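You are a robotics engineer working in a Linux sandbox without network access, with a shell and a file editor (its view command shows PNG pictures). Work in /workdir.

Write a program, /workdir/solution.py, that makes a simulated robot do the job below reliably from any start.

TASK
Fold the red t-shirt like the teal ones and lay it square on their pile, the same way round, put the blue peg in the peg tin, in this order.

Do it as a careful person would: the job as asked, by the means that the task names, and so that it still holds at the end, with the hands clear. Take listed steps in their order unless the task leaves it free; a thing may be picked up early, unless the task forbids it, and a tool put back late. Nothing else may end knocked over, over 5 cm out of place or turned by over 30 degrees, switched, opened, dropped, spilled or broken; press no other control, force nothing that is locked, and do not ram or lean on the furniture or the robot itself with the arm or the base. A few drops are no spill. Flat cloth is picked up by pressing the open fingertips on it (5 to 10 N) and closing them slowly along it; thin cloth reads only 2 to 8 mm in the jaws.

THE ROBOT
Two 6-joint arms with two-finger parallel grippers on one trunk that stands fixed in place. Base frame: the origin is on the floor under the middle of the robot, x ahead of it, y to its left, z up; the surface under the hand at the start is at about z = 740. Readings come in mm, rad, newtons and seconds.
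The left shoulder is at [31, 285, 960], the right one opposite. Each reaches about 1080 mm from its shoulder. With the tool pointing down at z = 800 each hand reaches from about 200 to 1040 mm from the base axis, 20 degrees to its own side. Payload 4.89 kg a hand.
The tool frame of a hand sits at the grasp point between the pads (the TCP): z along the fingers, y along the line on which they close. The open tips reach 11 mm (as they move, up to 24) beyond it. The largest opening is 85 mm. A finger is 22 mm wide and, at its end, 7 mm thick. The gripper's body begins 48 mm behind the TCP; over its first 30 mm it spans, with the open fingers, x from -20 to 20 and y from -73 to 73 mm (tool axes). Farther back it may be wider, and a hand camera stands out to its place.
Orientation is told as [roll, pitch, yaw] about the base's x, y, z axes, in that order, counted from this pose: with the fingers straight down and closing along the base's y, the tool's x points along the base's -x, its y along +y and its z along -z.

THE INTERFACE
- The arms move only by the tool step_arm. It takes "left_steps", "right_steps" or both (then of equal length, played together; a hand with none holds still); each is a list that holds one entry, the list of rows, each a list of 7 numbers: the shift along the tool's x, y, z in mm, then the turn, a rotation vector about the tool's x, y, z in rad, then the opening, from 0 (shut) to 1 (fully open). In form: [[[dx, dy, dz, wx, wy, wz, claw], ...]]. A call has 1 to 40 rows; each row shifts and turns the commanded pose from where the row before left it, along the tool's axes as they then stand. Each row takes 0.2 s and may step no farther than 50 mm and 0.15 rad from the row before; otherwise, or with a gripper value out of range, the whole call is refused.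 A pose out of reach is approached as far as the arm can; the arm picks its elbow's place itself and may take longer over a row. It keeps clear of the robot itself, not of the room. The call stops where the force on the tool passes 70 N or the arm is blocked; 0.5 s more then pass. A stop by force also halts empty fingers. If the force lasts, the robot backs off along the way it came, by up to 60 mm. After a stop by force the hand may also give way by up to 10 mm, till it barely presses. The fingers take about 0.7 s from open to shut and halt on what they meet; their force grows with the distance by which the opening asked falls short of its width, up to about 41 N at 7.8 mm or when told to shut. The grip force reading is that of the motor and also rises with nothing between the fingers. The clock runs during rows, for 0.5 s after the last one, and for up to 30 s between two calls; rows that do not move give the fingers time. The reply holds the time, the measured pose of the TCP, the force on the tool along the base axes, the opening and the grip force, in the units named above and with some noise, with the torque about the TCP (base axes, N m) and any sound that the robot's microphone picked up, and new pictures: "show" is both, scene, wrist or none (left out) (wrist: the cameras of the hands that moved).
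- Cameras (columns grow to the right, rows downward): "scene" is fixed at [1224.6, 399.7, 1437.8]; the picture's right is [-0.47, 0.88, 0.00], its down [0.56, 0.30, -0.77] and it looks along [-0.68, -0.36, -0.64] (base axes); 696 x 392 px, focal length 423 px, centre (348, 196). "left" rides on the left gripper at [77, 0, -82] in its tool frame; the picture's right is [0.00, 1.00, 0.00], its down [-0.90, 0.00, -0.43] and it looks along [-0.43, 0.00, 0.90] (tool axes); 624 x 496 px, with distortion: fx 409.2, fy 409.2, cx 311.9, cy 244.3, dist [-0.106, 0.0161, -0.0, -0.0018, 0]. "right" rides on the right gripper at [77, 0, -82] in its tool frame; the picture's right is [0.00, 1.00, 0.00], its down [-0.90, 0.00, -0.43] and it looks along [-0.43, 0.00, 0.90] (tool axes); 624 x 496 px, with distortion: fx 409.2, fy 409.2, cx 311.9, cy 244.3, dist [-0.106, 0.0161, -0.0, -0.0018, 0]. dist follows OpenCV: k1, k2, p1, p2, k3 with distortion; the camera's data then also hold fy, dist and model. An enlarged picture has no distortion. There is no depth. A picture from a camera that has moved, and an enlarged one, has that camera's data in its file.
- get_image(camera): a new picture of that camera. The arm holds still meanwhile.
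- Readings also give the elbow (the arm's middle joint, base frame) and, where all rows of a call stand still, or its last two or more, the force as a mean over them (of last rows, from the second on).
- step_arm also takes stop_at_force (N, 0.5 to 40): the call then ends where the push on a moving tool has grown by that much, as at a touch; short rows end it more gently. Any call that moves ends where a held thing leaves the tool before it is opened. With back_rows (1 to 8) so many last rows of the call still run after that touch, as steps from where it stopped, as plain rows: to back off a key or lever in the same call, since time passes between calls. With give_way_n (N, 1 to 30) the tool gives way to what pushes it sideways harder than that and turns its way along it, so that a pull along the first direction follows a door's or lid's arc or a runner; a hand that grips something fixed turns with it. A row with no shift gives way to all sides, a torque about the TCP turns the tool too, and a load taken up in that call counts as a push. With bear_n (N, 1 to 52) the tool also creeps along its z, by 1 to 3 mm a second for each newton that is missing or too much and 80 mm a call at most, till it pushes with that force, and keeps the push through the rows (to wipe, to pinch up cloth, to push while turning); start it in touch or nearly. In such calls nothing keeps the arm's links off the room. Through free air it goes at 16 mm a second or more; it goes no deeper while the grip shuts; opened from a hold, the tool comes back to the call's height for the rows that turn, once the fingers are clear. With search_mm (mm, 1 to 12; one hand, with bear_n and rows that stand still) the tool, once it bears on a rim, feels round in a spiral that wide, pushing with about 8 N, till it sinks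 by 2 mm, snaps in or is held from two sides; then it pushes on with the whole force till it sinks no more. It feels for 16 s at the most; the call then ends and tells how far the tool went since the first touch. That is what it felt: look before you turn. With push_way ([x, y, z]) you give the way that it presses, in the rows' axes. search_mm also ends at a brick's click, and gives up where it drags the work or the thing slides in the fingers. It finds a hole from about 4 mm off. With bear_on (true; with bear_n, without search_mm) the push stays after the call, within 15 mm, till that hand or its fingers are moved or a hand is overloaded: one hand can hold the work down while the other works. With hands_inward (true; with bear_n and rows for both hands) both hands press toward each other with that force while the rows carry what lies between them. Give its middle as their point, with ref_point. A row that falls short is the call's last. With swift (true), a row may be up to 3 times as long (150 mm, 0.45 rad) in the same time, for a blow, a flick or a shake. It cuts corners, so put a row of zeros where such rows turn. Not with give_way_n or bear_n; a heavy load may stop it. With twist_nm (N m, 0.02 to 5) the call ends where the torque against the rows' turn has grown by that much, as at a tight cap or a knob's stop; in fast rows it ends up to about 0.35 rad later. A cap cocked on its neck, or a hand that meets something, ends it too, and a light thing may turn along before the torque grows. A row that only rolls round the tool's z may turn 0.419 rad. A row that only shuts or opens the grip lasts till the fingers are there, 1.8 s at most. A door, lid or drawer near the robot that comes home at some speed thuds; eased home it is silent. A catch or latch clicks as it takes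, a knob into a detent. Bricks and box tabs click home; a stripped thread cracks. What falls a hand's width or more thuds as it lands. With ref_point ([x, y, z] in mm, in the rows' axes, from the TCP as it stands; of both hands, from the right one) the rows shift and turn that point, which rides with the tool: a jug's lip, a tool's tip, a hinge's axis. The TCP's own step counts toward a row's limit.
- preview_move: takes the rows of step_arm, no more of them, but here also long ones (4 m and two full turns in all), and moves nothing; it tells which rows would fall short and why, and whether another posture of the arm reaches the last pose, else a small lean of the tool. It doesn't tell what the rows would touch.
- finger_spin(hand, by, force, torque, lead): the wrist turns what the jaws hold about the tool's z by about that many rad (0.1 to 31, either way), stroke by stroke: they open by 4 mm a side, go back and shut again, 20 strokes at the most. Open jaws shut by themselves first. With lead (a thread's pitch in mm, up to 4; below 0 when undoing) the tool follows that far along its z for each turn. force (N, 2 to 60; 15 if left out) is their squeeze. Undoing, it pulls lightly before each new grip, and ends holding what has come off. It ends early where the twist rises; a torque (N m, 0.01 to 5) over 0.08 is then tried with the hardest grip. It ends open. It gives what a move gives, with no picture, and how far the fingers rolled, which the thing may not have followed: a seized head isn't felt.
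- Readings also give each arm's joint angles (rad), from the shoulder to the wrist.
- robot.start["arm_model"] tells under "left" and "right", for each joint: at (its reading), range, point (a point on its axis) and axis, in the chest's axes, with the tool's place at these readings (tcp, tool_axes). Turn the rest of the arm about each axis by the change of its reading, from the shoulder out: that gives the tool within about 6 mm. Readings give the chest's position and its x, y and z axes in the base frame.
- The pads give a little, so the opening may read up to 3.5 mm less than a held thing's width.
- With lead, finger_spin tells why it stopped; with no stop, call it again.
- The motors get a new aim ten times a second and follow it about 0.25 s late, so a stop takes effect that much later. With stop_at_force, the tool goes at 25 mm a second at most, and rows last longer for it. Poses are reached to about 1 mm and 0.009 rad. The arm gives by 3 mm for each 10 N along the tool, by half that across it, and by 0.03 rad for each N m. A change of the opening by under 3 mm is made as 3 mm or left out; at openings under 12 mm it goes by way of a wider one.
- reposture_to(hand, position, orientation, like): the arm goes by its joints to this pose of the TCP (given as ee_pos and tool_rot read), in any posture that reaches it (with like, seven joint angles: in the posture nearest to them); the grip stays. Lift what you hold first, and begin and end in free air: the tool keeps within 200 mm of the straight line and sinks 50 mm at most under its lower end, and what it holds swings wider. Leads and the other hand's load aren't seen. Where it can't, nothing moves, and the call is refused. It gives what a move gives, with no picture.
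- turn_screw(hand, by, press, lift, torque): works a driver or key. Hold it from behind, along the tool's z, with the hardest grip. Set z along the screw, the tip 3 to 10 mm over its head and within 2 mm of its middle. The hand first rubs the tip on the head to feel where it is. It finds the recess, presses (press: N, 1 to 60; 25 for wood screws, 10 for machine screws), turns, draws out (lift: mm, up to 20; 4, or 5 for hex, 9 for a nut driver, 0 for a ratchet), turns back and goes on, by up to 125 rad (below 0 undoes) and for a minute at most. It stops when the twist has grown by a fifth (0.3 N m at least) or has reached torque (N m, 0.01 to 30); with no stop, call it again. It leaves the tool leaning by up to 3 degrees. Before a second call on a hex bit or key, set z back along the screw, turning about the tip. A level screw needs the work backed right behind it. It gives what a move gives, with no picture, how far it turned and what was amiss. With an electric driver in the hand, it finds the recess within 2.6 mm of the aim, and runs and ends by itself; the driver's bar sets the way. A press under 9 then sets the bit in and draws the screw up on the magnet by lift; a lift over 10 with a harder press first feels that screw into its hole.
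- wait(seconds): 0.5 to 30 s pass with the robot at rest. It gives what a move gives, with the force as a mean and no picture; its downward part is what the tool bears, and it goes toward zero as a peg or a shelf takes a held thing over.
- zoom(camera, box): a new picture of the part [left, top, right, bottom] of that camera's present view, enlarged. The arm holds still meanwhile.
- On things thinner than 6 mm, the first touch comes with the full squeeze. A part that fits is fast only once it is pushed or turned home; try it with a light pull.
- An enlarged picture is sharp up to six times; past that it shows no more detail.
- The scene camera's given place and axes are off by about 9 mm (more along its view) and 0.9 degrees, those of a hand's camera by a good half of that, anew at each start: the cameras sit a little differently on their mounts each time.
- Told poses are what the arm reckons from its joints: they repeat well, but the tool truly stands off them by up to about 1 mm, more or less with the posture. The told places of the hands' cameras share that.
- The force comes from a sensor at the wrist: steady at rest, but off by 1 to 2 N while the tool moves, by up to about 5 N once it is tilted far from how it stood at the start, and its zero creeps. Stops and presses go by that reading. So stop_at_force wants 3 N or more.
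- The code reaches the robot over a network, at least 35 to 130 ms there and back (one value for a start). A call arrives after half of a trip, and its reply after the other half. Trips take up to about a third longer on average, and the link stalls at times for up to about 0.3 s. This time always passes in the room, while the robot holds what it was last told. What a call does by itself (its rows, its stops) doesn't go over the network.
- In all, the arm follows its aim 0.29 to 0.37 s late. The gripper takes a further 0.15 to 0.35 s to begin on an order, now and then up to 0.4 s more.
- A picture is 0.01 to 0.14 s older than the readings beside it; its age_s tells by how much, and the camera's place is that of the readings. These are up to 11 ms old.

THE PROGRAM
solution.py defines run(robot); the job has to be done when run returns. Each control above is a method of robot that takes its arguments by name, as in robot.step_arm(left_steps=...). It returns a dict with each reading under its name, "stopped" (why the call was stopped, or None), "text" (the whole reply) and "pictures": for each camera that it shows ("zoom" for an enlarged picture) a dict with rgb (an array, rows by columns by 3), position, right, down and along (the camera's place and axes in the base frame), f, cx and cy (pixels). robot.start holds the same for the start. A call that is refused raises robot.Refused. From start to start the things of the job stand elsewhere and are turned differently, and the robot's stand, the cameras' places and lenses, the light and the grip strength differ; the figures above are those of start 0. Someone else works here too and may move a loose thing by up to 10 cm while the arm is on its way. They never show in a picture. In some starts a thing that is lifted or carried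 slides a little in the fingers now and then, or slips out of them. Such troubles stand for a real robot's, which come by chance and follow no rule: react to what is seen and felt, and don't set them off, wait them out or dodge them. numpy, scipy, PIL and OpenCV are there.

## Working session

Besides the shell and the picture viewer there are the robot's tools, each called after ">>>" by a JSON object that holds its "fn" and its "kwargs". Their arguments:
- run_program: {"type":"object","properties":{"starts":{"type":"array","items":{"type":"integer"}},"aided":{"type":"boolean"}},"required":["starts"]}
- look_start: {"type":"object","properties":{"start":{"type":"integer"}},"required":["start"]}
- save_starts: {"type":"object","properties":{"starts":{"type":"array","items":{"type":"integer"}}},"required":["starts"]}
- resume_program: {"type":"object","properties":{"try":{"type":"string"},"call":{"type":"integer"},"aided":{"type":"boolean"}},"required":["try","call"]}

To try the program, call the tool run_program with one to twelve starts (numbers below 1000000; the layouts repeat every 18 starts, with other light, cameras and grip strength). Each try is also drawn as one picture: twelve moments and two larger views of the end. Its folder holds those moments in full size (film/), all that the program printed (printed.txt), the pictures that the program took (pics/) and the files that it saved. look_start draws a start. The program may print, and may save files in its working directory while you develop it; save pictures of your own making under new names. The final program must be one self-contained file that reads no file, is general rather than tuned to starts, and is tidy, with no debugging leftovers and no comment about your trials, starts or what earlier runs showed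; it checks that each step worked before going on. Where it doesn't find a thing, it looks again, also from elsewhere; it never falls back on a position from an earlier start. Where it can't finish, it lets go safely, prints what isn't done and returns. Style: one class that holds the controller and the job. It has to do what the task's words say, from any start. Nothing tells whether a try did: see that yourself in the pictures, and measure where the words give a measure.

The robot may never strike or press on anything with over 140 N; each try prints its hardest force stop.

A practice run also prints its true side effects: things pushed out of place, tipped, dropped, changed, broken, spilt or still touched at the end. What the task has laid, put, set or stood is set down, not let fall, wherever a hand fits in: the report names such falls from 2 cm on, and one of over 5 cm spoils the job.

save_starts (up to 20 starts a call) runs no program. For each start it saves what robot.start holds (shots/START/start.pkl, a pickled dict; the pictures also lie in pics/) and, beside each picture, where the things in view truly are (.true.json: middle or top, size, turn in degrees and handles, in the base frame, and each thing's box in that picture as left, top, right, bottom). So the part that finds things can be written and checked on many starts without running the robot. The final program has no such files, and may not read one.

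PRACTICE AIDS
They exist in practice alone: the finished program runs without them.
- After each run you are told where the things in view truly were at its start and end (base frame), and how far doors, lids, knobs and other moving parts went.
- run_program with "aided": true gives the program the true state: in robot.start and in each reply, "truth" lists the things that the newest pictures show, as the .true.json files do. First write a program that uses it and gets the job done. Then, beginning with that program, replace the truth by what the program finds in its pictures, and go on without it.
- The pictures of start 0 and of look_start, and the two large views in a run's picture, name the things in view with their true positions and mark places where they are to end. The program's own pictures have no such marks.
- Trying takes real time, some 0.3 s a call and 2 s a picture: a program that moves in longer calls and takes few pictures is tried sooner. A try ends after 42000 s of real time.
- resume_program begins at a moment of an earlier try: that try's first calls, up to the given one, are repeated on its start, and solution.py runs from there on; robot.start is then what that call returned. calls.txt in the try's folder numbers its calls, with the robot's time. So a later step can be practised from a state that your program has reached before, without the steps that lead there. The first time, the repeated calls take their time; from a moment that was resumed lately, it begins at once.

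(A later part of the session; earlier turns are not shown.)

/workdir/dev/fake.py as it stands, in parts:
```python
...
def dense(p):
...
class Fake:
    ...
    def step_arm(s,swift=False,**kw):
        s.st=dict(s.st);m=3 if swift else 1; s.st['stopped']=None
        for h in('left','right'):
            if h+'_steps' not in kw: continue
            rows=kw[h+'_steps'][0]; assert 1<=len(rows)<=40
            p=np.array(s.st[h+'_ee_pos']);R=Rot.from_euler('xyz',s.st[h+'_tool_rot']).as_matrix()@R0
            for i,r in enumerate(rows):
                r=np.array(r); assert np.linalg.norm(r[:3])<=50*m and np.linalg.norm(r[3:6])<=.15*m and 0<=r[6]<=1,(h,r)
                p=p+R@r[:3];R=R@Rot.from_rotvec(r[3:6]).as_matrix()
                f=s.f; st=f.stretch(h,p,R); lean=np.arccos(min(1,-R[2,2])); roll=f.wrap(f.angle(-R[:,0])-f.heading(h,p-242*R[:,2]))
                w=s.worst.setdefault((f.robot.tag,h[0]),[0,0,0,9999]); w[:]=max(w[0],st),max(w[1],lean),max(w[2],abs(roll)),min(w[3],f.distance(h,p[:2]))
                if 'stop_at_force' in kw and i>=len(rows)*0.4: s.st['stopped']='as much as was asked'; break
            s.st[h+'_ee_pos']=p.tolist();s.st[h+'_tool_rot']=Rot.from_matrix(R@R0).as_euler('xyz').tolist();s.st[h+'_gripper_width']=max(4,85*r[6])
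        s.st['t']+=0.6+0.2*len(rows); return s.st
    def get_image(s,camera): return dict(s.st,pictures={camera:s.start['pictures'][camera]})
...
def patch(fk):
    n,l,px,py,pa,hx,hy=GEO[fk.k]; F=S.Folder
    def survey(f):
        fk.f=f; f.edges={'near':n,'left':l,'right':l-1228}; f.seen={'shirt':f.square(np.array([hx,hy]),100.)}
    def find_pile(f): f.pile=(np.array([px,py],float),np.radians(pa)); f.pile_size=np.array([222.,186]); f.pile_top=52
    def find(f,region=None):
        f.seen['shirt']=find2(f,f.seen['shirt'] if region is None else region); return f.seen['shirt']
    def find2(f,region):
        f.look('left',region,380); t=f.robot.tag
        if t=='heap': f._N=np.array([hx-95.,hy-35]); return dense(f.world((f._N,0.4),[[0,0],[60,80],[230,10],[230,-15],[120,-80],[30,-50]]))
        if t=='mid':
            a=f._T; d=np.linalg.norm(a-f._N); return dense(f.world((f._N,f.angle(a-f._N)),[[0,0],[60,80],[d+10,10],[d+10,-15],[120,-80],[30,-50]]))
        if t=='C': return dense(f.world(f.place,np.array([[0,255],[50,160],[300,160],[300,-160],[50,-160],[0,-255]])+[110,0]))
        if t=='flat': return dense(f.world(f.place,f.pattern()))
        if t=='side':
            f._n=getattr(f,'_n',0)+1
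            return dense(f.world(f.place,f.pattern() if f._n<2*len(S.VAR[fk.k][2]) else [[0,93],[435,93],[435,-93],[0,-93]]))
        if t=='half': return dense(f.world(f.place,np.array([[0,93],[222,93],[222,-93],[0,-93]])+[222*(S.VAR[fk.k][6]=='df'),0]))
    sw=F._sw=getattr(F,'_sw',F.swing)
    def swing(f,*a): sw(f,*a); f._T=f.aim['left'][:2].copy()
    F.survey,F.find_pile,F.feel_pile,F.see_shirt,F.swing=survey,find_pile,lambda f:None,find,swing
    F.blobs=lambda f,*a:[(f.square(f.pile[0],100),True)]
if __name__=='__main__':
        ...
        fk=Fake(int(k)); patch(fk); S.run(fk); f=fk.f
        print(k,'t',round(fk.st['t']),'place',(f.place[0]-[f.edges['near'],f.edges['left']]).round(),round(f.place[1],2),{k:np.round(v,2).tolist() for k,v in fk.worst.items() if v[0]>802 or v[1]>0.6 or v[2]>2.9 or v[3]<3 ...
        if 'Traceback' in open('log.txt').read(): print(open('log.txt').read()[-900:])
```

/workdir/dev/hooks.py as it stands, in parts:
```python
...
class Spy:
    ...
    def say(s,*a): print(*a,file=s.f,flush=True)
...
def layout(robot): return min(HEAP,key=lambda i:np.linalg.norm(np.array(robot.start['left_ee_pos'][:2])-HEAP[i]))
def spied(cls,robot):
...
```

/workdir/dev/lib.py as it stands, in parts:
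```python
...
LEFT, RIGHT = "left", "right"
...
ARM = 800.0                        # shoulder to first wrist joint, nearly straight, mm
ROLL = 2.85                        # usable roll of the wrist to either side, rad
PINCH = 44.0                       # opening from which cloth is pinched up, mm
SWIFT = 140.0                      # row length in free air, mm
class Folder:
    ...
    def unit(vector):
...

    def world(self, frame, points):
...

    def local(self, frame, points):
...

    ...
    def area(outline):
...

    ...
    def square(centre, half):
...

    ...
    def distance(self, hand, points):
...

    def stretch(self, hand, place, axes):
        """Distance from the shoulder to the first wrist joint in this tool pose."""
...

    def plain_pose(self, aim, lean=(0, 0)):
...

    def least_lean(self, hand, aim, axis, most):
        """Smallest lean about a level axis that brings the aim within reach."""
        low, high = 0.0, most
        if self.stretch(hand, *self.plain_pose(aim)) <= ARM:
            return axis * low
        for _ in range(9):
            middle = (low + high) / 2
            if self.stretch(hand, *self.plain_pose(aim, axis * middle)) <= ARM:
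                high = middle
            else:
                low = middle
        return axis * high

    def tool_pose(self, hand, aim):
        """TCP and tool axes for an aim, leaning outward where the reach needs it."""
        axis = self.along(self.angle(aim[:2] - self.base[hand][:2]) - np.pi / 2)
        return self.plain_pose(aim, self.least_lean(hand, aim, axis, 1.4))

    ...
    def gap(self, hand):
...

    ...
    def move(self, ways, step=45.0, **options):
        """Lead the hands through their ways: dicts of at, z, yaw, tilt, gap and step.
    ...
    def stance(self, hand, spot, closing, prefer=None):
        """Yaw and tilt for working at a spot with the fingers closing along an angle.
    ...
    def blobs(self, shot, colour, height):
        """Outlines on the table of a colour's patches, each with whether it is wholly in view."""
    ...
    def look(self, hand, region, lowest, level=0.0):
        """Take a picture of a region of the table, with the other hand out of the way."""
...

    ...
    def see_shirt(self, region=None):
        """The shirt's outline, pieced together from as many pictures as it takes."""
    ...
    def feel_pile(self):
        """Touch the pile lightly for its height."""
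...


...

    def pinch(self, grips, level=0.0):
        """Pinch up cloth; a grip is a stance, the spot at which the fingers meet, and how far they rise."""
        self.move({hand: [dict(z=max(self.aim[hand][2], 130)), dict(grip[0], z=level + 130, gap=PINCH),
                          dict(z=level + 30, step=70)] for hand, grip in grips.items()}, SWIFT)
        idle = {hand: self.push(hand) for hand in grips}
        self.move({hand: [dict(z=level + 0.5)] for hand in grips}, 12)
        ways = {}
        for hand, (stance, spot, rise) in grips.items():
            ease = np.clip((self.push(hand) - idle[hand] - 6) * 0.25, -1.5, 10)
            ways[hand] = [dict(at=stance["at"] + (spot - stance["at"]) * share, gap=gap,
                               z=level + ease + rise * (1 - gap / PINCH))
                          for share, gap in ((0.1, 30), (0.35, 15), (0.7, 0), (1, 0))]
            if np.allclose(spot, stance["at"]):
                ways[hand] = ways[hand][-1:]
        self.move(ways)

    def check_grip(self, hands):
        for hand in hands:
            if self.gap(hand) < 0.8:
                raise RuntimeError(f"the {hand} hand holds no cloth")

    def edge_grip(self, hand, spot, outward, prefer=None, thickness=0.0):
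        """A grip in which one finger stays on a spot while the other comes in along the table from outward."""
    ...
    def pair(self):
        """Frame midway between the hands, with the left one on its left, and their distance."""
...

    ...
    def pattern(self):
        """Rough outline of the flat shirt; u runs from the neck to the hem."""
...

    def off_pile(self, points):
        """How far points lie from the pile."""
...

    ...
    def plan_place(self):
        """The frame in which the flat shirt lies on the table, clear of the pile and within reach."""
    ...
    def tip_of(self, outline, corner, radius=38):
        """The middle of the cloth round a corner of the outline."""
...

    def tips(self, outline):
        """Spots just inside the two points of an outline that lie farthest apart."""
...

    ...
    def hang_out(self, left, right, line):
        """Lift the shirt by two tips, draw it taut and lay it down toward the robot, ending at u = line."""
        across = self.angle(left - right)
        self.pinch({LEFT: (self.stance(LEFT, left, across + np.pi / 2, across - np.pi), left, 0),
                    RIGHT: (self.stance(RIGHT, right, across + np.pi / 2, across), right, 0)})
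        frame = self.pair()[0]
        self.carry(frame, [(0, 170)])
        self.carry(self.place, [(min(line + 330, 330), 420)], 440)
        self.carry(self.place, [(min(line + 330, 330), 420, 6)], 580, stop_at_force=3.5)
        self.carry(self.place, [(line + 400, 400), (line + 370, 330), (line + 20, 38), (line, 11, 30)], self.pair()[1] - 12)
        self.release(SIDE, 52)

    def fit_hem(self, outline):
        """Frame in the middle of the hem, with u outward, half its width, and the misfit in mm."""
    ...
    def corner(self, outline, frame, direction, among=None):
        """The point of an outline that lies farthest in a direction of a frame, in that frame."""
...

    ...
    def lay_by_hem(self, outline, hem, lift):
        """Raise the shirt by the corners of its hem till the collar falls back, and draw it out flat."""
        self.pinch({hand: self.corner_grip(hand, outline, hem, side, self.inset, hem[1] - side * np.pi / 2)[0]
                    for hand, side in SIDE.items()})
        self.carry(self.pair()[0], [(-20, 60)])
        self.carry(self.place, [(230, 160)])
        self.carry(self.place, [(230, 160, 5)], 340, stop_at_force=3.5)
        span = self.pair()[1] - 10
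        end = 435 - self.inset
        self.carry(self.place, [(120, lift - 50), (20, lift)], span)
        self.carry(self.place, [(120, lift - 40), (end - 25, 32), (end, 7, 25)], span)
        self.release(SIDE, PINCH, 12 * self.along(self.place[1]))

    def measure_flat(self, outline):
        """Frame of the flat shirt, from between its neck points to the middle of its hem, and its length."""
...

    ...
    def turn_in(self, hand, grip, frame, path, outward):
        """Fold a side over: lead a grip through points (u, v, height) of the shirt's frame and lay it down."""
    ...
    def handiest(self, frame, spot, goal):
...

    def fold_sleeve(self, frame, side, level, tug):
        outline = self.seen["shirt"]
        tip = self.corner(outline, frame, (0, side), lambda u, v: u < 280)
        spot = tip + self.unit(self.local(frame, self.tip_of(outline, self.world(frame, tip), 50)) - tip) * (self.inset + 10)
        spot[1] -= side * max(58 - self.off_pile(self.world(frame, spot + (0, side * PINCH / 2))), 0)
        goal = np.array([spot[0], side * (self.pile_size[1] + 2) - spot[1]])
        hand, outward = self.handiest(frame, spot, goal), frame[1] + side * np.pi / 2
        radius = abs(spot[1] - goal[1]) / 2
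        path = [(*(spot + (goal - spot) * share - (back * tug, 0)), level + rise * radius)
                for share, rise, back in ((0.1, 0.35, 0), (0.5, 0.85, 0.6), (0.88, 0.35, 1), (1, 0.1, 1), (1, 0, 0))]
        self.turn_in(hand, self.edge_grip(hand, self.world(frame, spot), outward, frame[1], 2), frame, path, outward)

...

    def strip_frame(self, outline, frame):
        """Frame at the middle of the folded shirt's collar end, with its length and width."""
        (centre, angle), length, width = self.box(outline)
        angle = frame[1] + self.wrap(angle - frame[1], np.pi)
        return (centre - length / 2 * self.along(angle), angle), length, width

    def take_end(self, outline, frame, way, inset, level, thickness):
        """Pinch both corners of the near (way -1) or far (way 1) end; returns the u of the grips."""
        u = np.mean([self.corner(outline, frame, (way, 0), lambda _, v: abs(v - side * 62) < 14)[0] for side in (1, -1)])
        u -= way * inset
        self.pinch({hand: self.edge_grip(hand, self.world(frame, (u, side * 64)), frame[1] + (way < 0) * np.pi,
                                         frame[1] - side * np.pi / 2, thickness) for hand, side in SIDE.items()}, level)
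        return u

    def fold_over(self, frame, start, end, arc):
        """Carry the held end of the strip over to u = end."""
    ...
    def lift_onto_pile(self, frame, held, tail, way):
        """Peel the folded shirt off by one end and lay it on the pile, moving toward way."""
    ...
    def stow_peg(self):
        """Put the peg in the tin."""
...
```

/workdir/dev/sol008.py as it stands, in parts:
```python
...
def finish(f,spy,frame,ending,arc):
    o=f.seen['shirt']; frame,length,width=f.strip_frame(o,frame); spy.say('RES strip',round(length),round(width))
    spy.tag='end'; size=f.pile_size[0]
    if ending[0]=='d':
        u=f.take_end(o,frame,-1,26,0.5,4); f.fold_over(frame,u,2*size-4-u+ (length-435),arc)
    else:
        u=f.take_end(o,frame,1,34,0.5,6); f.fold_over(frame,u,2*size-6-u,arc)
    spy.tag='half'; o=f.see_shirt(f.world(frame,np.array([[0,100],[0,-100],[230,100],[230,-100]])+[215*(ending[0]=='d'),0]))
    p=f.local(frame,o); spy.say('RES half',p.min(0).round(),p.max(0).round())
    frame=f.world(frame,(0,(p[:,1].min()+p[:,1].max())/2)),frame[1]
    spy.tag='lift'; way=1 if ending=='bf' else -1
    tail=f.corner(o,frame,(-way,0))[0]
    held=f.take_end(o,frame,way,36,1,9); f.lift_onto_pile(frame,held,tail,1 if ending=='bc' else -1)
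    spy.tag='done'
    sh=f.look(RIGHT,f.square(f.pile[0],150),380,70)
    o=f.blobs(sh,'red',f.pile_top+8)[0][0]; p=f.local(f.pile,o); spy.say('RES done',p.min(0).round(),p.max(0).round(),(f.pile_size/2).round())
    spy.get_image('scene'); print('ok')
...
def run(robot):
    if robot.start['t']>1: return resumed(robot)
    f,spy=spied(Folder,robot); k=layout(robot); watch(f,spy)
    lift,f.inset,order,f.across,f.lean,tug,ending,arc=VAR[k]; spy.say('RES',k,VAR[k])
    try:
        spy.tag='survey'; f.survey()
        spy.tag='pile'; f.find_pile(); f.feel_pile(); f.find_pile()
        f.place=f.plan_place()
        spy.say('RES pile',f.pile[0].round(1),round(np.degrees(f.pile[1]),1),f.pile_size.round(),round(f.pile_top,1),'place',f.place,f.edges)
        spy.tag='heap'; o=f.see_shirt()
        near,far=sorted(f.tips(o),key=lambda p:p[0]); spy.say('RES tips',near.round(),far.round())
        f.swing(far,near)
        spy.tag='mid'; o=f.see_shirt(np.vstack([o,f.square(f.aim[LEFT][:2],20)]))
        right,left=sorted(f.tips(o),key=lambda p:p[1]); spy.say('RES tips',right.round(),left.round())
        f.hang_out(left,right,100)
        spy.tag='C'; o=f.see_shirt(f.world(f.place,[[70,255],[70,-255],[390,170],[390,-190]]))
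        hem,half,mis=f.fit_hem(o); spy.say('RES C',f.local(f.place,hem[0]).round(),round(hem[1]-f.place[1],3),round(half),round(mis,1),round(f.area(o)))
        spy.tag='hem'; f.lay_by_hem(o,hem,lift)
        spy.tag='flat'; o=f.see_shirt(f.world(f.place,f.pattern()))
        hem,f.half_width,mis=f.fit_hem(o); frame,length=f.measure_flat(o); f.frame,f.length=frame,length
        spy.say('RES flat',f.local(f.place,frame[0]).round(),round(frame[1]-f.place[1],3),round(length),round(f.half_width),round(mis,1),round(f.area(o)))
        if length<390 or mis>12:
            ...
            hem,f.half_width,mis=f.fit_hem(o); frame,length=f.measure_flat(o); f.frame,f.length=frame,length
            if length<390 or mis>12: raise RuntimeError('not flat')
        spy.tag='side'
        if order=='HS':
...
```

View /workdir/v/a.png

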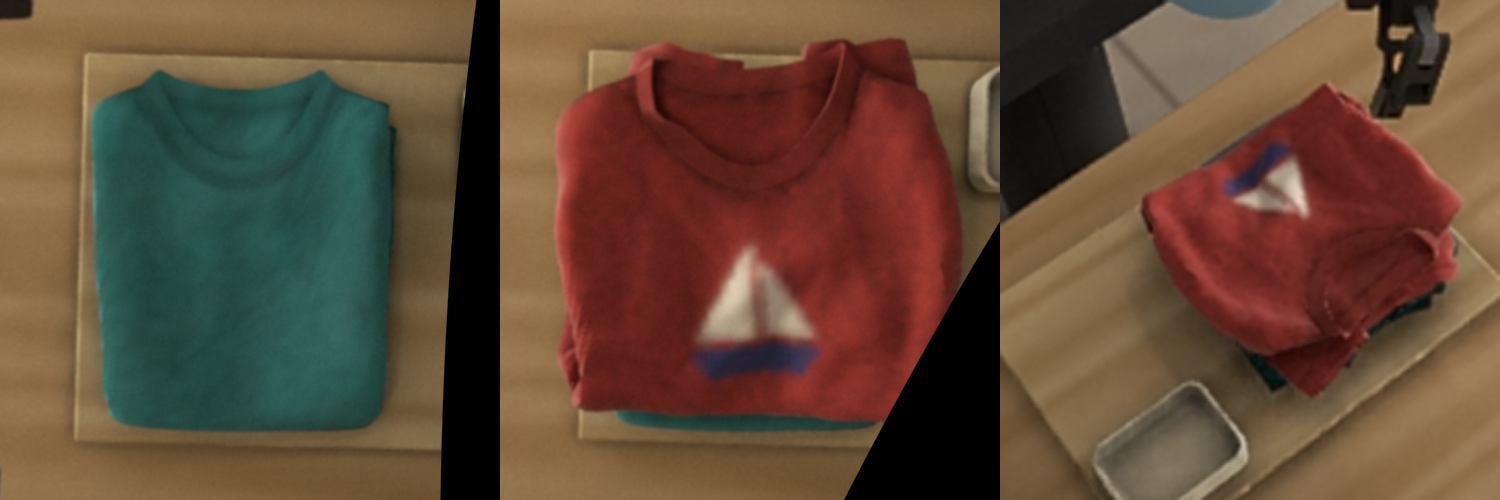

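```bash
cd /workdir; python3 - <<'E'
import re
p='src/a_head.py'; s=open(p).read()
s=s.replace('''ROLL = 2.85 ''','''NEAR = 297.0                       # nearest that the wrist comes to the shoulder, mm
ROLL = 2.85 ''')
old=s[s.index('    def least_lean'):s.index('    def tool_pose')]
new='''    def excess(self, hand, place, axes):
        """How far a tool pose lies beyond reach; negative where it is too near the shoulder."""
        inside = NEAR - np.linalg.norm(place - 242 * axes[:, 2] - self.base[hand])
        return max(self.stretch(hand, place, axes) - ARM, 0) - max(inside, 0)

    def least_lean(self, hand, aim, axis, most):
        """Smallest lean about a level axis that brings the aim within reach."""
        way = np.sign(self.excess(hand, *self.plain_pose(aim)))
        low, high = 0.0, most
        for _ in range(9 if way else 0):
            middle = (low + high) / 2
            if way * self.excess(hand, *self.plain_pose(aim, way * axis * middle)) <= 0:
                high = middle
            else:
                low = middle
        return way * axis * high

'''
s=s.replace(old,new).replace('leaning outward where the reach needs it','leaning where the reach needs it')
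open(p,'w').write(s)

p='src/c_cloth.py'; s=open(p).read()
s=s.replace('''    def pinch(self, grips, level=0.0):
        """Pinch up cloth; a grip is a stance, the spot at which the fingers meet, and how far they rise."""
''','''    def pinch(self, grips, level=0.0):
        """Pinch up cloth, farther in where the fingers come up empty.

        A grip is a stance, the spot at which the fingers meet, and how far they rise while closing.
        """
        middle = self.seen["shirt"].mean(0)
        for attempt in range(2):
            self.close_on(grips, level - attempt)
            shifts = {hand: 11 * self.unit(middle - grips[hand][1]) for hand in grips if self.gap(hand) < 0.8}
            grips = {hand: (dict(grips[hand][0], at=grips[hand][0]["at"] + shift), grips[hand][1] + shift, grips[hand][2])
                     for hand, shift in shifts.items()}
            if not grips:
                return
        raise RuntimeError("the fingers get no cloth")

    def close_on(self, grips, level):
''')
s=s.replace("if self.gap(hand) < 0.8:\n                raise RuntimeError(f\"the {hand} hand holds no cloth\")","if self.gap(hand) < 0.25:\n                raise RuntimeError(f\"the {hand} hand holds no cloth\")")
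s=s.replace('''        self.carry(self.place, [(min(line + 330, 330), 420, 6)], 580, stop_at_force=3.5)
        self.carry(self.place, [(line + 400, 400), (line + 370, 330), (line + 20, 38), (line, 11, 30)], self.pair()[1] - 12)
''','''        self.carry(self.place, [(min(line + 330, 330), 420, 6)], 504, stop_at_force=3)
        self.carry(self.place, [(line + 400, 400), (line + 370, 330), (line + 20, 38), (line, 11, 30)], self.pair()[1] - 6)
''')
s=s.replace('''        self.carry(self.place, [(230, 160, 5)], 340, stop_at_force=3.5)
        span = self.pair()[1] - 10
''','''        self.carry(self.place, [(230, 160, 5)], 304, stop_at_force=3)
        span = self.pair()[1] - 6
''')
old=s[s.index('    def fold_sleeve'):s.index('    def strip_frame')]
new='''    def cuff(self, frame, side):
        """The spot at which a sleeve is gripped, in the shirt's frame."""
        outline = self.seen["shirt"]
        tip = self.corner(outline, frame, (0, side), lambda u, v: u < 280)
        return tip + 32 * self.unit(self.local(frame, self.tip_of(outline, self.world(frame, tip), 50)) - tip)

    def fold_sleeve(self, frame, side, flat, level):
        """Lay a sleeve across the back, to the mirror image of where it lay flat."""
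        _, _, tug, keep, extra = self.var[side]
        spot = self.cuff(frame, side)
        spot[1] -= side * max(58 - self.off_pile(self.world(frame, spot + (0, side * PINCH / 2))), 0)
        goal = np.array([flat[0] - keep * tug, side * (self.pile_size[1] + 2 - extra) - flat[1]])
        hand, outward = self.handiest(frame, spot, goal), frame[1] + side * np.pi / 2
        radius = abs(spot[1] - goal[1]) / 2
        path = [(*(spot + (goal - spot) * share - (back * tug * (1 - keep), 0)), level + rise * radius)
                for share, rise, back in ((0.1, 0.35, 0), (0.5, 0.85, 0.6), (0.88, 0.35, 1), (1, 0.1, 1), (1, 0, 0))]
        self.turn_in(hand, self.edge_grip(hand, self.world(frame, spot), outward, frame[1], 2), frame, path, outward)

    def fold_corner(self, frame, side):
        """Lay a corner of the hem onto the back."""
        short, across = self.var[side][:2]
        spot = self.corner(self.seen["shirt"], frame, (1, side), lambda u, v: u > u.max() - 110) - [18, side * 22]
        goal = np.array([spot[0] - short, side * across])
        hand, outward = self.handiest(frame, spot, goal), frame[1] + side * np.pi / 2
        path = [(*(spot + (goal - spot) * share - (back, 0)), z)
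                for share, back, z in ((0.15, 8, 40), (0.6, 16, 62), (1.1, 14, 36), (1.05, 4, 16), (1, 0, 10))]
        self.turn_in(hand, self.edge_grip(hand, self.world(frame, spot), outward, frame[1], 2), frame, path, outward)

    def fold_sides(self, frame):
        cuffs = {side: self.cuff(frame, side) for side in (1, -1)}
        for side in (1, -1):
            self.fold_corner(frame, side)
        self.see_shirt()
        for side, level in ((1, 11), (-1, 16)):
            self.fold_sleeve(frame, side, cuffs[side], level)

    def profile(self, outline, frame, stations):
        """How far the outline reaches to the left and to the right at each u."""
        u, v = self.local(frame, outline).T
        return np.array([[(side * v[abs(u - station) < 8]).max(initial=0) for station in stations] for side in (1, -1)])

'''
s=s.replace(old,new)
s=s.replace("abs(v - side * 62) < 14)[0]","abs(v - side * self.half) < 11)[0]").replace("(u, side * 64)","(u, side * self.half)")
open(p,'w').write(s)
E
cat > dev/t3.py <<'E'
# per side: short, across, tug, keep, extra ; ending: half, inset, arc, over, lift inset
import itertools as _it
_rng=np.random.RandomState(3)
def _col(v): 
    a=np.array(list(v)*(24//len(v))); _rng.shuffle(a); return a
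_S=np.column_stack([_col((4,22)),_col((48,58,68)),_col((0,15,30)),_col((0,1)),_col((0,12))])
KS=[2,3,11,14,15,17,1,6,7,13,16,4]
VAR={k:({1:_S[2*i],-1:_S[2*i+1]},(62,70)[i%2],(30,40)[i//2%2],(.45,.7,.95)[i%3],(10,18)[i//4%2],(28,38)[(i+i//2)%2]) for i,k in enumerate(KS)}
def watch(f,spy):
    carry=f.carry
    def seen_carry(frame,path,*a,**kw):
        carry(frame,path,*a,**kw)
        if spy.tag in('end','lift') and len(path)>1: spy.get_image('scene')
    f.carry=seen_carry
def run(robot):
    f,spy=spied(Folder,robot); k=layout(robot); watch(f,spy)
    f.var,f.half,inset,arc,over,lin=VAR[k]; spy.say('RES',k,[x.tolist() for x in f.var.values()],VAR[k][1:]); f.inset=22; f.lean=.55
    try:
        spy.tag='survey'; f.survey()
        spy.tag='pile'; f.find_pile(); f.feel_pile(); f.find_pile()
        f.place=f.plan_place()
        spy.say('RES pile',f.pile[0].round(1),round(np.degrees(f.pile[1]),1),f.pile_size.round(),round(f.pile_top,1),f.place[0].round(),round(f.place[1],2))
        spy.tag='heap'; o=f.see_shirt()
        near,far=sorted(f.tips(o),key=lambda p:p[0])
        f.swing(far,near)
        spy.tag='mid'; o=f.see_shirt(np.vstack([o,f.square(f.aim[LEFT][:2],20)]))
        right,left=sorted(f.tips(o),key=lambda p:p[1])
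        f.hang_out(left,right,100)
        spy.tag='C'; o=f.see_shirt(f.world(f.place,[[70,255],[70,-255],[390,170],[390,-190]]))
        hem,half,mis=f.fit_hem(o); spy.say('RES C',f.local(f.place,hem[0]).round(),round(hem[1]-f.place[1],3),round(half),round(mis,1),round(f.area(o)))
        for lift in (300,350):
            spy.tag='hem'; f.lay_by_hem(o,hem,lift)
            spy.tag='flat'; o=f.see_shirt(f.world(f.place,f.pattern()))
            hem,f.half_width,mis=f.fit_hem(o); frame,length=f.measure_flat(o); f.frame,f.length=frame,length
            spy.say('RES flat',f.local(f.place,frame[0]).round(),round(frame[1]-f.place[1],3),round(length),round(f.half_width),round(mis,1),round(f.area(o)),[f.cuff(frame,s).round().tolist() for s in(1,-1)])
            if length>390 and mis<12: break
        else: raise RuntimeError('not flat')
        spy.tag='side'; f.fold_sides(frame)
        spy.tag='strip'; o=f.see_shirt(f.world(frame,[[0,110],[0,-110],[440,110],[440,-110]]))
        spy.say('RES prof',f.profile(o,frame,range(40,421,42)).round().astype(int).tolist())
        frame,length,width=f.strip_frame(o,frame); spy.say('RES strip',round(length),round(width))
        spy.tag='end'
        u=f.take_end(o,frame,-1,inset,0.5,4); f.fold_over(frame,u,length+over-u,arc)
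        spy.tag='half'; o=f.see_shirt(f.world(frame,np.array([[215,100],[215,-100],[450,100],[450,-100]])))
        p=f.local(frame,o); spy.say('RES half',p.min(0).round(),p.max(0).round())
        frame=f.world(frame,(0,(p[:,1].min()+p[:,1].max())/2)),frame[1]
        spy.tag='lift'; f.half=62
        tail=f.corner(o,frame,(1,0))[0]
        held=f.take_end(o,frame,-1,lin,1,9); f.lift_onto_pile(frame,held,tail,-1)
        for again in (0,1):
            spy.tag='done'
            sh=f.look(RIGHT,f.square(f.pile[0],150),380,70)
            o=f.blobs(sh,'red',f.pile_top+16)[0][0]; p=f.local(f.pile,o); spy.say('RES done',p.min(0).round(),p.max(0).round(),(f.pile_size/2).round())
            spy.get_image('scene')
            if again or KS.index(k)%2: break
            spy.tag='pat'
            for spot in ((85,50),(85,-50),(10,0),(-80,50),(-80,-50)):
                f.move({RIGHT:[dict(f.stance(RIGHT,f.world(f.pile,spot),f.pile[1]),z=f.pile_top+60,gap=30),dict(z=f.pile_top+35,step=30),dict(z=f.pile_top+13,step=12),{},dict(z=f.pile_top+60)]},SWIFT)
        spy.tag='peg'; f.stow_peg(); print('ok')
    except Exception as e:
        spy.say(traceback.format_exc()); print('FAIL',spy.tag,str(e)[:80])
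        try: spy.tag='fail'; spy.get_image('scene')
        except Exception: pass
E
cat > dev/build.sh <<'E'
cd /workdir; cat src/a_head.py src/b_vision.py src/c_cloth.py src/d_peg.py > dev/lib.py; cat dev/lib.py dev/hooks.py dev/$1.py > solution.py
E
sh dev/build.sh t3
python3 - <<'E'
s=open('/workdir/dev/fake.py').read()
a=s.index("        if t=='side':"); b=s.index("    sw=F._sw")
s=s[:a]+'''        if t=='side': return dense(f.world(f.place,f.pattern()))
        if t=='strip': return dense(f.world(f.place,[[0,93],[435,93],[435,-93],[0,-93]]))
        if t=='half': return dense(f.world(f.place,np.array([[0,93],[222,93],[222,-93],[0,-93]])+[222,0]))
'''+s[b:]
s=s.replace("F.blobs=lambda","F.stow_peg=lambda f:None\n    F.blobs=lambda").replace("min(w[3],f.distance(h,p[:2]))","min(w[3],np.linalg.norm(p-242*R[:,2]-f.base[h]))").replace("v[3]<300","v[3]<295")
open('/workdir/dev/fake.py','w').write(s)
E
python3 dev/fake.py 1 6 7 13 16 4 11 17
```

```text
ok
1 t 143 place [  25 -255] 0.0 {('heap', 'l'): [799.98, 0.69, 1.67, 778.49], ('lift', 'l'): [799.99, 0.93, 2.64, 700.24]}
ok
6 t 124 place [  85 -230] -0.2 {}
ok
7 t 134 place [  75 -255] 0.0 {}
ok
13 t 123 place [  75 -255] 0.0 {}
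ok
16 t 138 place [  35 -230] -0.15 {('mid', 'r'): [799.95, 0.68, 1.6, 519.98], ('end', 'r'): [800.0, 0.77, 1.6, 526.27], ('half', 'r'): [799.8, 0.77, 1.6, 527.0], ('lift', 'r'): [799.96, 0.76, 1.6, 527.0]}
ok
4 t 124 place [  95 -275] -0.05 {}
ok
11 t 138 place [ 115 -215] -0.25 {('mid', 'l'): [799.98, 0.83, 2.15, 637.64], ('mid', 'r'): [799.99, 0.62, 1.7, 512.13], ('end', 'r'): [799.92, 0.62, 1.69, 519.01], ('half', 'r'): [799.58, 0.63, 1.6, 526.89], ('lift', 'r'): [799.98, 0.64, 1.6, 456.66]}
ok
17 t 125 place [  25 -290] 0.0 {('mid', 'r'): [799.97, 0.63, 1.87, 506.12]}
```

>>> {"fn": "run_program", "kwargs": {"starts": [20,21,29,32,33,35,19,24,25,31,34,22], "aided": true}}

```text
start 20: the program crashed; ended at 0 s after 0 calls; force stops 0; side effects: none; picture: runs/011_start20/film.png
truly, at the start (base frame, mm): red t-shirt middle [810.0, 512.0, 778.0], its own corners (two of the hem, then the upper outer ends) [[809.0, 439.0, 741.0], [796.0, 512.0, 741.0], [904.0, 565.0, 741.0], [725.0, 464.0, 741.0]], the middle of its top edge [820.0, 592.0, 747.0], 18% lying open; blue peg middle [429.0, -199.0, 758.0], turned -175.0 degrees; linen tin top [543.0, -253.0, 754.0], turned -18.0 degrees; folded teal t-shirt middle [562.0, -36.0, 781.0], turned -95.0 degrees; folded teal t-shirt middle [560.0, -49.0, 760.0], turned -97.0 degrees; linen board middle [554.0, -106.0, 745.0], turned -96.0 degrees; peg tin middle [543.0, -253.0, 764.0], turned -18.0 degrees
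truly, at the end (base frame, mm): red t-shirt middle [810.0, 512.0, 778.0], its own corners (two of the hem, then the upper outer ends) [[809.0, 439.0, 741.0], [796.0, 512.0, 741.0], [904.0, 565.0, 741.0], [725.0, 464.0, 741.0]], the middle of its top edge [820.0, 592.0, 747.0], 18% lying open; blue peg middle [429.0, -199.0, 758.0], turned -175.0 degrees; linen tin top [543.0, -253.0, 754.0], turned -18.0 degrees; folded teal t-shirt middle [562.0, -36.0, 781.0], turned -95.0 degrees; folded teal t-shirt middle [560.0, -49.0, 760.0], turned -97.0 degrees; linen board middle [554.0, -106.0, 745.0], turned -96.0 degrees; peg tin middle [543.0, -253.0, 764.0], turned -18.0 degrees
Traceback (most recent call last):
  File "solution.py", line 959, in run
    f.var,f.half,inset,arc,over,lin=VAR[k]; spy.say('RES',k,[x.tolist() for x in f.var.values()],VAR[k][1:]); f.inset=22; f.lean=.55
                                    ~~~^^^
KeyError: 12

start 21: the program ran to its end; ended at 150 s after 95 calls; force stops 0; side effects: child pile is still touched; child tee is still touched; picture: runs/011_start21/film.png
truly, at the start (base frame, mm): red t-shirt middle [844.0, 446.0, 778.0], its own corners (two of the hem, then the upper outer ends) [[821.0, 377.0, 741.0], [831.0, 450.0, 741.0], [950.0, 468.0, 741.0], [748.0, 426.0, 741.0]], the middle of its top edge [877.0, 519.0, 747.0], 19% lying open; blue peg middle [526.0, -219.0, 758.0], turned 145.0 degrees; linen tin top [667.0, -249.0, 754.0], turned -98.0 degrees; folded teal t-shirt middle [614.0, -48.0, 781.0], turned -96.0 degrees; folded teal t-shirt middle [612.0, -62.0, 760.0], turned -99.0 degrees; linen board middle [604.0, -118.0, 745.0], turned -98.0 degrees; peg tin middle [667.0, -249.0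, 764.0], turned -98.0 degrees
truly, at the end (base frame, mm): red t-shirt middle [775.0, 350.0, 757.0], its own corners (two of the hem, then the upper outer ends) [[830.0, 360.0, 748.0], [828.0, 339.0, 748.0], [731.0, 328.0, 761.0], [796.0, 310.0, 770.0]], the middle of its top edge [848.0, 367.0, 795.0], 25% lying open; blue peg middle [526.0, -219.0, 758.0], turned 145.0 degrees; linen tin top [667.0, -249.0, 754.0], turned -98.0 degrees; folded teal t-shirt middle [613.0, -48.0, 779.0], turned -97.0 degrees; folded teal t-shirt middle [612.0, -62.0, 760.0], turned -99.0 degrees
FAIL end stopped in row 23 (right hand): the arm was blocked (forearm on something outsid

start 29: the program crashed; ended at 0 s after 0 calls; force stops 0; side effects: none; picture: runs/011_start29/film.png
truly, at the start (base frame, mm): red t-shirt middle [906.0, 404.0, 778.0], its own corners (two of the hem, then the upper outer ends) [[908.0, 331.0, 741.0], [892.0, 404.0, 741.0], [998.0, 460.0, 741.0], [823.0, 353.0, 741.0]], the middle of its top edge [913.0, 484.0, 747.0], 19% lying open; blue peg middle [517.0, -337.0, 758.0], turned 76.0 degrees; linen tin top [622.0, -386.0, 752.0], turned 23.0 degrees; folded teal t-shirt middle [616.0, -116.0, 781.0], turned -97.0 degrees; linen board middle [605.0, -185.0, 745.0], turned -99.0 degrees; folded teal t-shirt middle [614.0, -130.0, 760.0], turned -100.0 degrees; peg tin middle [622.0, -387.0, 762.0], turned 23.0 degrees
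truly, at the end (base frame, mm): red t-shirt middle [906.0, 404.0, 778.0], its own corners (two of the hem, then the upper outer ends) [[908.0, 331.0, 741.0], [892.0, 404.0, 741.0], [998.0, 460.0, 741.0], [823.0, 353.0, 741.0]], the middle of its top edge [913.0, 484.0, 747.0], 19% lying open; blue peg middle [517.0, -337.0, 758.0], turned 76.0 degrees; linen tin top [622.0, -386.0, 752.0], turned 23.0 degrees; folded teal t-shirt middle [616.0, -116.0, 781.0], turned -97.0 degrees; linen board middle [605.0, -185.0, 745.0], turned -99.0 degrees; folded teal t-shirt middle [614.0, -130.0, 760.0], turned -100.0 degrees; peg tin middle [622.0, -387.0, 762.0], turned 23.0 degrees
Traceback (most recent call last):
  File "solution.py", line 959, in run
    f.var,f.half,inset,arc,over,lin=VAR[k]; spy.say('RES',k,[x.tolist() for x in f.var.values()],VAR[k][1:]); f.inset=22; f.lean=.55
                                    ~~~^^^
KeyError: 8

start 32: the program ran to its end; ended at 198 s after 128 calls; force stops 0; side effects: none; picture: runs/011_start32/film.png
truly, at the start (base frame, mm): red t-shirt middle [766.0, 305.0, 778.0], its own corners (two of the hem, then the upper outer ends) [[739.0, 237.0, 741.0], [753.0, 310.0, 741.0], [873.0, 320.0, 741.0], [669.0, 291.0, 741.0]], the middle of its top edge [804.0, 376.0, 747.0], 19% lying open; blue peg middle [458.0, -348.0, 758.0], turned 86.0 degrees; linen tin top [611.0, -380.0, 754.0], turned -94.0 degrees; folded teal t-shirt middle [546.0, -183.0, 781.0], turned -93.0 degrees; folded teal t-shirt middle [544.0, -194.0, 760.0], turned -95.0 degrees; linen board middle [540.0, -253.0, 745.0], turned -94.0 degrees; peg tin middle [611.0, -380.0, 764.0], turned -94.0 degrees
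truly, at the end (base frame, mm): red t-shirt middle [550.0, -176.0, 803.0], its own corners (two of the hem, then the upper outer ends) [[666.0, -144.0, 787.0], [657.0, -247.0, 805.0], [554.0, -260.0, 801.0], [597.0, -192.0, 796.0]], the middle of its top edge [650.0, -164.0, 804.0], 30% lying open; blue peg middle [611.0, -374.0, 762.0], turned 86.0 degrees; linen tin top [611.0, -380.0, 754.0], turned -94.0 degrees; peg tin middle [611.0, -380.0, 764.0], turned -94.0 degrees; linen board middle [540.0, -253.0, 745.0], turned -94.0 degrees; folded teal t-shirt middle [546.0, -183.0, 781.0], turned -93.0 degrees; folded teal t-shirt middle [544.0, -194.0, 760.0], turned -95.0 degrees
ok

start 33: the program ran to its end; ended at 209 s after 132 calls; force stops 0; side effects: none; picture: runs/011_start33/film.png
truly, at the start (base frame, mm): red t-shirt middle [813.0, 454.0, 778.0], its own corners (two of the hem, then the upper outer ends) [[833.0, 383.0, 741.0], [801.0, 450.0, 741.0], [891.0, 529.0, 741.0], [744.0, 384.0, 741.0]], the middle of its top edge [802.0, 533.0, 747.0], 19% lying open; blue peg middle [394.0, -206.0, 758.0], turned -125.0 degrees; linen tin top [533.0, -228.0, 754.0], turned 126.0 degrees; folded teal t-shirt middle [557.0, -16.0, 781.0], turned -104.0 degrees; folded teal t-shirt middle [553.0, -25.0, 760.0], turned -107.0 degrees; linen board middle [537.0, -83.0, 745.0], turned -106.0 degrees; peg tin middle [533.0, -228.0, 764.0], turned 126.0 degrees
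truly, at the end (base frame, mm): red t-shirt middle [555.0, -15.0, 810.0], its own corners (two of the hem, then the upper outer ends) [[669.0, -24.0, 800.0], [632.0, -53.0, 801.0], [497.0, 14.0, 806.0], [588.0, -47.0, 822.0]], the middle of its top edge [639.0, -46.0, 812.0], 24% lying open; blue peg middle [534.0, -230.0, 762.0], turned -54.0 degrees; linen tin top [533.0, -228.0, 754.0], turned 126.0 degrees; peg tin middle [533.0, -228.0, 764.0], turned 126.0 degrees; linen board middle [537.0, -83.0, 745.0], turned -106.0 degrees; folded teal t-shirt middle [557.0, -16.0, 781.0], turned -104.0 degrees; folded teal t-shirt middle [553.0, -25.0, 760.0], turned -107.0 degrees
ok

start 35: the program ran to its end; ended at 195 s after 130 calls; force stops 0; side effects: none; picture: runs/011_start35/film.png
truly, at the start (base frame, mm): red t-shirt middle [876.0, 334.0, 778.0], its own corners (two of the hem, then the upper outer ends) [[902.0, 265.0, 741.0], [864.0, 329.0, 741.0], [946.0, 416.0, 741.0], [814.0, 258.0, 741.0]], the middle of its top edge [858.0, 411.0, 747.0], 19% lying open; blue peg middle [585.0, -441.0, 753.0], turned 56.0 degrees; linen tin top [692.0, -372.0, 754.0], turned -155.0 degrees; folded teal t-shirt middle [629.0, -165.0, 781.0], turned -91.0 degrees; folded teal t-shirt middle [627.0, -176.0, 760.0], turned -94.0 degrees; linen board middle [625.0, -235.0, 745.0], turned -93.0 degrees; peg tin middle [692.0, -372.0, 764.0], turned -155.0 degrees
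truly, at the end (base frame, mm): red t-shirt middle [629.0, -163.0, 805.0], its own corners (two of the hem, then the upper outer ends) [[745.0, -104.0, 795.0], [706.0, -217.0, 809.0], [626.0, -217.0, 804.0], [662.0, -158.0, 796.0]], the middle of its top edge [727.0, -156.0, 803.0], 30% lying open; blue peg middle [694.0, -372.0, 762.0], turned 24.0 degrees; linen tin top [692.0, -372.0, 754.0], turned -155.0 degrees; peg tin middle [692.0, -372.0, 764.0], turned -155.0 degrees; linen board middle [625.0, -235.0, 745.0], turned -93.0 degrees; folded teal t-shirt middle [629.0, -165.0, 781.0], turned -91.0 degrees; folded teal t-shirt middle [627.0, -176.0, 760.0], turned -94.0 degrees
ok

start 19: the program ran to its end; ended at 235 s after 143 calls; force stops 0; side effects: none; picture: runs/011_start19/film.png
truly, at the start (base frame, mm): red t-shirt middle [843.0, 63.0, 778.0], its own corners (two of the hem, then the upper outer ends) [[847.0, -10.0, 741.0], [830.0, 62.0, 741.0], [936.0, 119.0, 741.0], [761.0, 11.0, 741.0]], the middle of its top edge [850.0, 142.0, 747.0], 19% lying open; blue peg middle [524.0, -719.0, 748.0], turned -11.0 degrees; linen tin top [646.0, -687.0, 754.0], turned 40.0 degrees; folded teal t-shirt middle [633.0, -461.0, 781.0], turned -92.0 degrees; folded teal t-shirt middle [631.0, -472.0, 760.0], turned -95.0 degrees; linen board middle [627.0, -531.0, 745.0], turned -94.0 degrees; peg tin middle [646.0, -687.0, 764.0], turned 40.0 degrees
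truly, at the end (base frame, mm): red t-shirt middle [638.0, -464.0, 803.0], its own corners (two of the hem, then the upper outer ends) [[765.0, -439.0, 788.0], [740.0, -510.0, 801.0], [680.0, -461.0, 799.0], [653.0, -498.0, 807.0]], the middle of its top edge [732.0, -455.0, 808.0], 29% lying open; blue peg middle [646.0, -686.0, 762.0], turned 41.0 degrees; linen tin top [646.0, -687.0, 754.0], turned 40.0 degrees; peg tin middle [646.0, -687.0, 764.0], turned 40.0 degrees; linen board middle [627.0, -531.0, 745.0], turned -94.0 degrees; folded teal t-shirt middle [633.0, -461.0, 781.0], turned -92.0 degrees; folded teal t-shirt middle [631.0, -472.0, 760.0], turned -95.0 degrees
ok

start 24: the program ran to its end; ended at 221 s after 139 calls; force stops 0; side effects: none; picture: runs/011_start24/film.png
truly, at the start (base frame, mm): red t-shirt middle [651.0, 518.0, 778.0], its own corners (two of the hem, then the upper outer ends) [[669.0, 446.0, 741.0], [639.0, 514.0, 741.0], [731.0, 591.0, 741.0], [580.0, 450.0, 741.0]], the middle of its top edge [642.0, 597.0, 747.0], 18% lying open; blue peg middle [451.0, -310.0, 748.0], turned 177.0 degrees; linen tin top [543.0, -167.0, 754.0], turned -92.0 degrees; folded teal t-shirt middle [470.0, 27.0, 781.0], turned -90.0 degrees; folded teal t-shirt middle [468.0, 18.0, 760.0], turned -93.0 degrees; linen board middle [467.0, -43.0, 745.0], turned -92.0 degrees; peg tin middle [543.0, -167.0, 764.0], turned -92.0 degrees
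truly, at the end (base frame, mm): red t-shirt middle [473.0, 31.0, 804.0], its own corners (two of the hem, then the upper outer ends) [[565.0, 69.0, 793.0], [575.0, -42.0, 798.0], [499.0, 51.0, 797.0], [511.0, -20.0, 806.0]], the middle of its top edge [569.0, 40.0, 802.0], 27% lying open; blue peg middle [545.0, -168.0, 762.0], turned 88.0 degrees; linen tin top [543.0, -167.0, 754.0], turned -92.0 degrees; peg tin middle [543.0, -167.0, 764.0], turned -92.0 degrees; linen board middle [467.0, -43.0, 745.0], turned -92.0 degrees; folded teal t-shirt middle [470.0, 27.0, 781.0], turned -90.0 degrees; folded teal t-shirt middle [468.0, 18.0, 760.0], turned -93.0 degrees
ok

start 25: the program crashed; ended at 0 s after 0 calls; force stops 0; side effects: none; picture: runs/011_start25/film.png
truly, at the start (base frame, mm): red t-shirt middle [743.0, 320.0, 778.0], its own corners (two of the hem, then the upper outer ends) [[757.0, 248.0, 741.0], [730.0, 317.0, 741.0], [826.0, 389.0, 741.0], [669.0, 256.0, 741.0]], the middle of its top edge [738.0, 399.0, 747.0], 19% lying open; blue peg middle [372.0, -373.0, 758.0], turned -101.0 degrees; linen tin top [462.0, -441.0, 753.0], turned -103.0 degrees; peg tin middle [462.0, -443.0, 763.0], turned -103.0 degrees; folded teal t-shirt middle [428.0, -181.0, 781.0], turned -91.0 degrees; linen board middle [425.0, -251.0, 745.0], turned -92.0 degrees; folded teal t-shirt middle [427.0, -191.0, 760.0], turned -93.0 degrees
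truly, at the end (base frame, mm): red t-shirt middle [743.0, 320.0, 778.0], its own corners (two of the hem, then the upper outer ends) [[757.0, 248.0, 741.0], [730.0, 317.0, 741.0], [826.0, 389.0, 741.0], [669.0, 256.0, 741.0]], the middle of its top edge [738.0, 399.0, 747.0], 19% lying open; blue peg middle [372.0, -373.0, 758.0], turned -101.0 degrees; linen tin top [462.0, -441.0, 753.0], turned -103.0 degrees; peg tin middle [462.0, -443.0, 763.0], turned -103.0 degrees; folded teal t-shirt middle [428.0, -181.0, 781.0], turned -91.0 degrees; linen board middle [425.0, -251.0, 745.0], turned -92.0 degrees; folded teal t-shirt middle [427.0, -191.0, 760.0], turned -93.0 degrees
Traceback (most recent call last):
  File "solution.py", line 959, in run
    f.var,f.half,inset,arc,over,lin=VAR[k]; spy.say('RES',k,[x.tolist() for x in f.var.values()],VAR[k][1:]); f.inset=22; f.lean=.55
                                    ~~~^^^
KeyError: 8

start 31: the program ran to its end; ended at 219 s after 130 calls; force stops 0; side effects: none; picture: runs/011_start31/film.png
truly, at the start (base frame, mm): red t-shirt middle [757.0, 315.0, 778.0], its own corners (two of the hem, then the upper outer ends) [[786.0, 247.0, 741.0], [745.0, 309.0, 741.0], [823.0, 400.0, 741.0], [698.0, 237.0, 741.0]], the middle of its top edge [735.0, 392.0, 747.0], 19% lying open; blue peg middle [424.0, -362.0, 758.0], turned -18.0 degrees; linen tin top [555.0, -368.0, 754.0], turned -84.0 degrees; peg tin middle [555.0, -368.0, 764.0], turned -84.0 degrees; folded teal t-shirt middle [455.0, -186.0, 781.0], turned -82.0 degrees; folded teal t-shirt middle [457.0, -189.0, 760.0], turned -85.0 degrees; linen board middle [462.0, -255.0, 745.0], turned -84.0 degrees
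truly, at the end (base frame, mm): red t-shirt middle [473.0, -180.0, 808.0], its own corners (two of the hem, then the upper outer ends) [[545.0, -126.0, 805.0], [533.0, -258.0, 794.0], [527.0, -220.0, 803.0], [518.0, -171.0, 801.0]], the middle of its top edge [574.0, -167.0, 792.0], 27% lying open; blue peg middle [555.0, -367.0, 762.0], turned -84.0 degrees; linen tin top [555.0, -368.0, 754.0], turned -84.0 degrees; peg tin middle [555.0, -368.0, 764.0], turned -84.0 degrees; linen board middle [462.0, -255.0, 745.0], turned -84.0 degrees; folded teal t-shirt middle [455.0, -186.0, 781.0], turned -82.0 degrees; folded teal t-shirt middle [457.0, -189.0, 760.0], turned -85.0 degrees
ok

start 34: the program ran to its end; ended at 209 s after 126 calls; force stops 0; side effects: none; picture: runs/011_start34/film.png
truly, at the start (base frame, mm): red t-shirt middle [873.0, 470.0, 778.0], its own corners (two of the hem, then the upper outer ends) [[887.0, 398.0, 741.0], [860.0, 467.0, 741.0], [956.0, 539.0, 741.0], [799.0, 406.0, 741.0]], the middle of its top edge [868.0, 550.0, 747.0], 19% lying open; blue peg middle [525.0, -181.0, 758.0], turned 150.0 degrees; linen tin top [704.0, -252.0, 754.0], turned 63.0 degrees; folded teal t-shirt middle [663.0, -12.0, 781.0], turned -94.0 degrees; folded teal t-shirt middle [661.0, -25.0, 760.0], turned -97.0 degrees; linen board middle [655.0, -82.0, 745.0], turned -95.0 degrees; peg tin middle [704.0, -252.0, 764.0], turned 63.0 degrees
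truly, at the end (base frame, mm): red t-shirt middle [672.0, -13.0, 808.0], its own corners (two of the hem, then the upper outer ends) [[775.0, 21.0, 800.0], [780.0, -69.0, 795.0], [621.0, -7.0, 810.0], [730.0, -42.0, 802.0]], the middle of its top edge [766.0, -32.0, 807.0], 25% lying open; blue peg middle [703.0, -253.0, 762.0], turned 64.0 degrees; linen tin top [704.0, -252.0, 754.0], turned 63.0 degrees; peg tin middle [704.0, -252.0, 764.0], turned 63.0 degrees; linen board middle [655.0, -82.0, 745.0], turned -95.0 degrees; folded teal t-shirt middle [662.0, -12.0, 781.0], turned -94.0 degrees; folded teal t-shirt middle [661.0, -25.0, 760.0], turned -97.0 degrees
ok

start 22: the program ran to its end; ended at 204 s after 126 calls; force stops 0; side effects: none; picture: runs/011_start22/film.png
truly, at the start (base frame, mm): red t-shirt middle [716.0, 388.0, 778.0], its own corners (two of the hem, then the upper outer ends) [[732.0, 316.0, 741.0], [703.0, 384.0, 741.0], [798.0, 459.0, 741.0], [644.0, 322.0, 741.0]], the middle of its top edge [710.0, 467.0, 747.0], 18% lying open; blue peg middle [452.0, -405.0, 748.0], turned -141.0 degrees; linen tin top [344.0, -330.0, 754.0], turned 32.0 degrees; folded teal t-shirt middle [452.0, -105.0, 781.0], turned -86.0 degrees; linen board middle [454.0, -175.0, 745.0], turned -88.0 degrees; folded teal t-shirt middle [454.0, -112.0, 760.0], turned -89.0 degrees
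truly, at the end (base frame, mm): red t-shirt middle [444.0, -110.0, 802.0], its own corners (two of the hem, then the upper outer ends) [[540.0, -16.0, 800.0], [544.0, -143.0, 800.0], [491.0, -114.0, 803.0], [423.0, -21.0, 799.0]], the middle of its top edge [556.0, -127.0, 794.0], 33% lying open; blue peg middle [343.0, -330.0, 762.0], turned -148.0 degrees; linen tin top [344.0, -330.0, 754.0], turned 32.0 degrees; peg tin middle [344.0, -330.0, 764.0], turned 32.0 degrees; linen board middle [454.0, -175.0, 745.0], turned -88.0 degrees; folded teal t-shirt middle [452.0, -105.0, 781.0], turned -86.0 degrees; folded teal t-shirt middle [454.0, -112.0, 760.0], turned -89.0 degrees
ok
```

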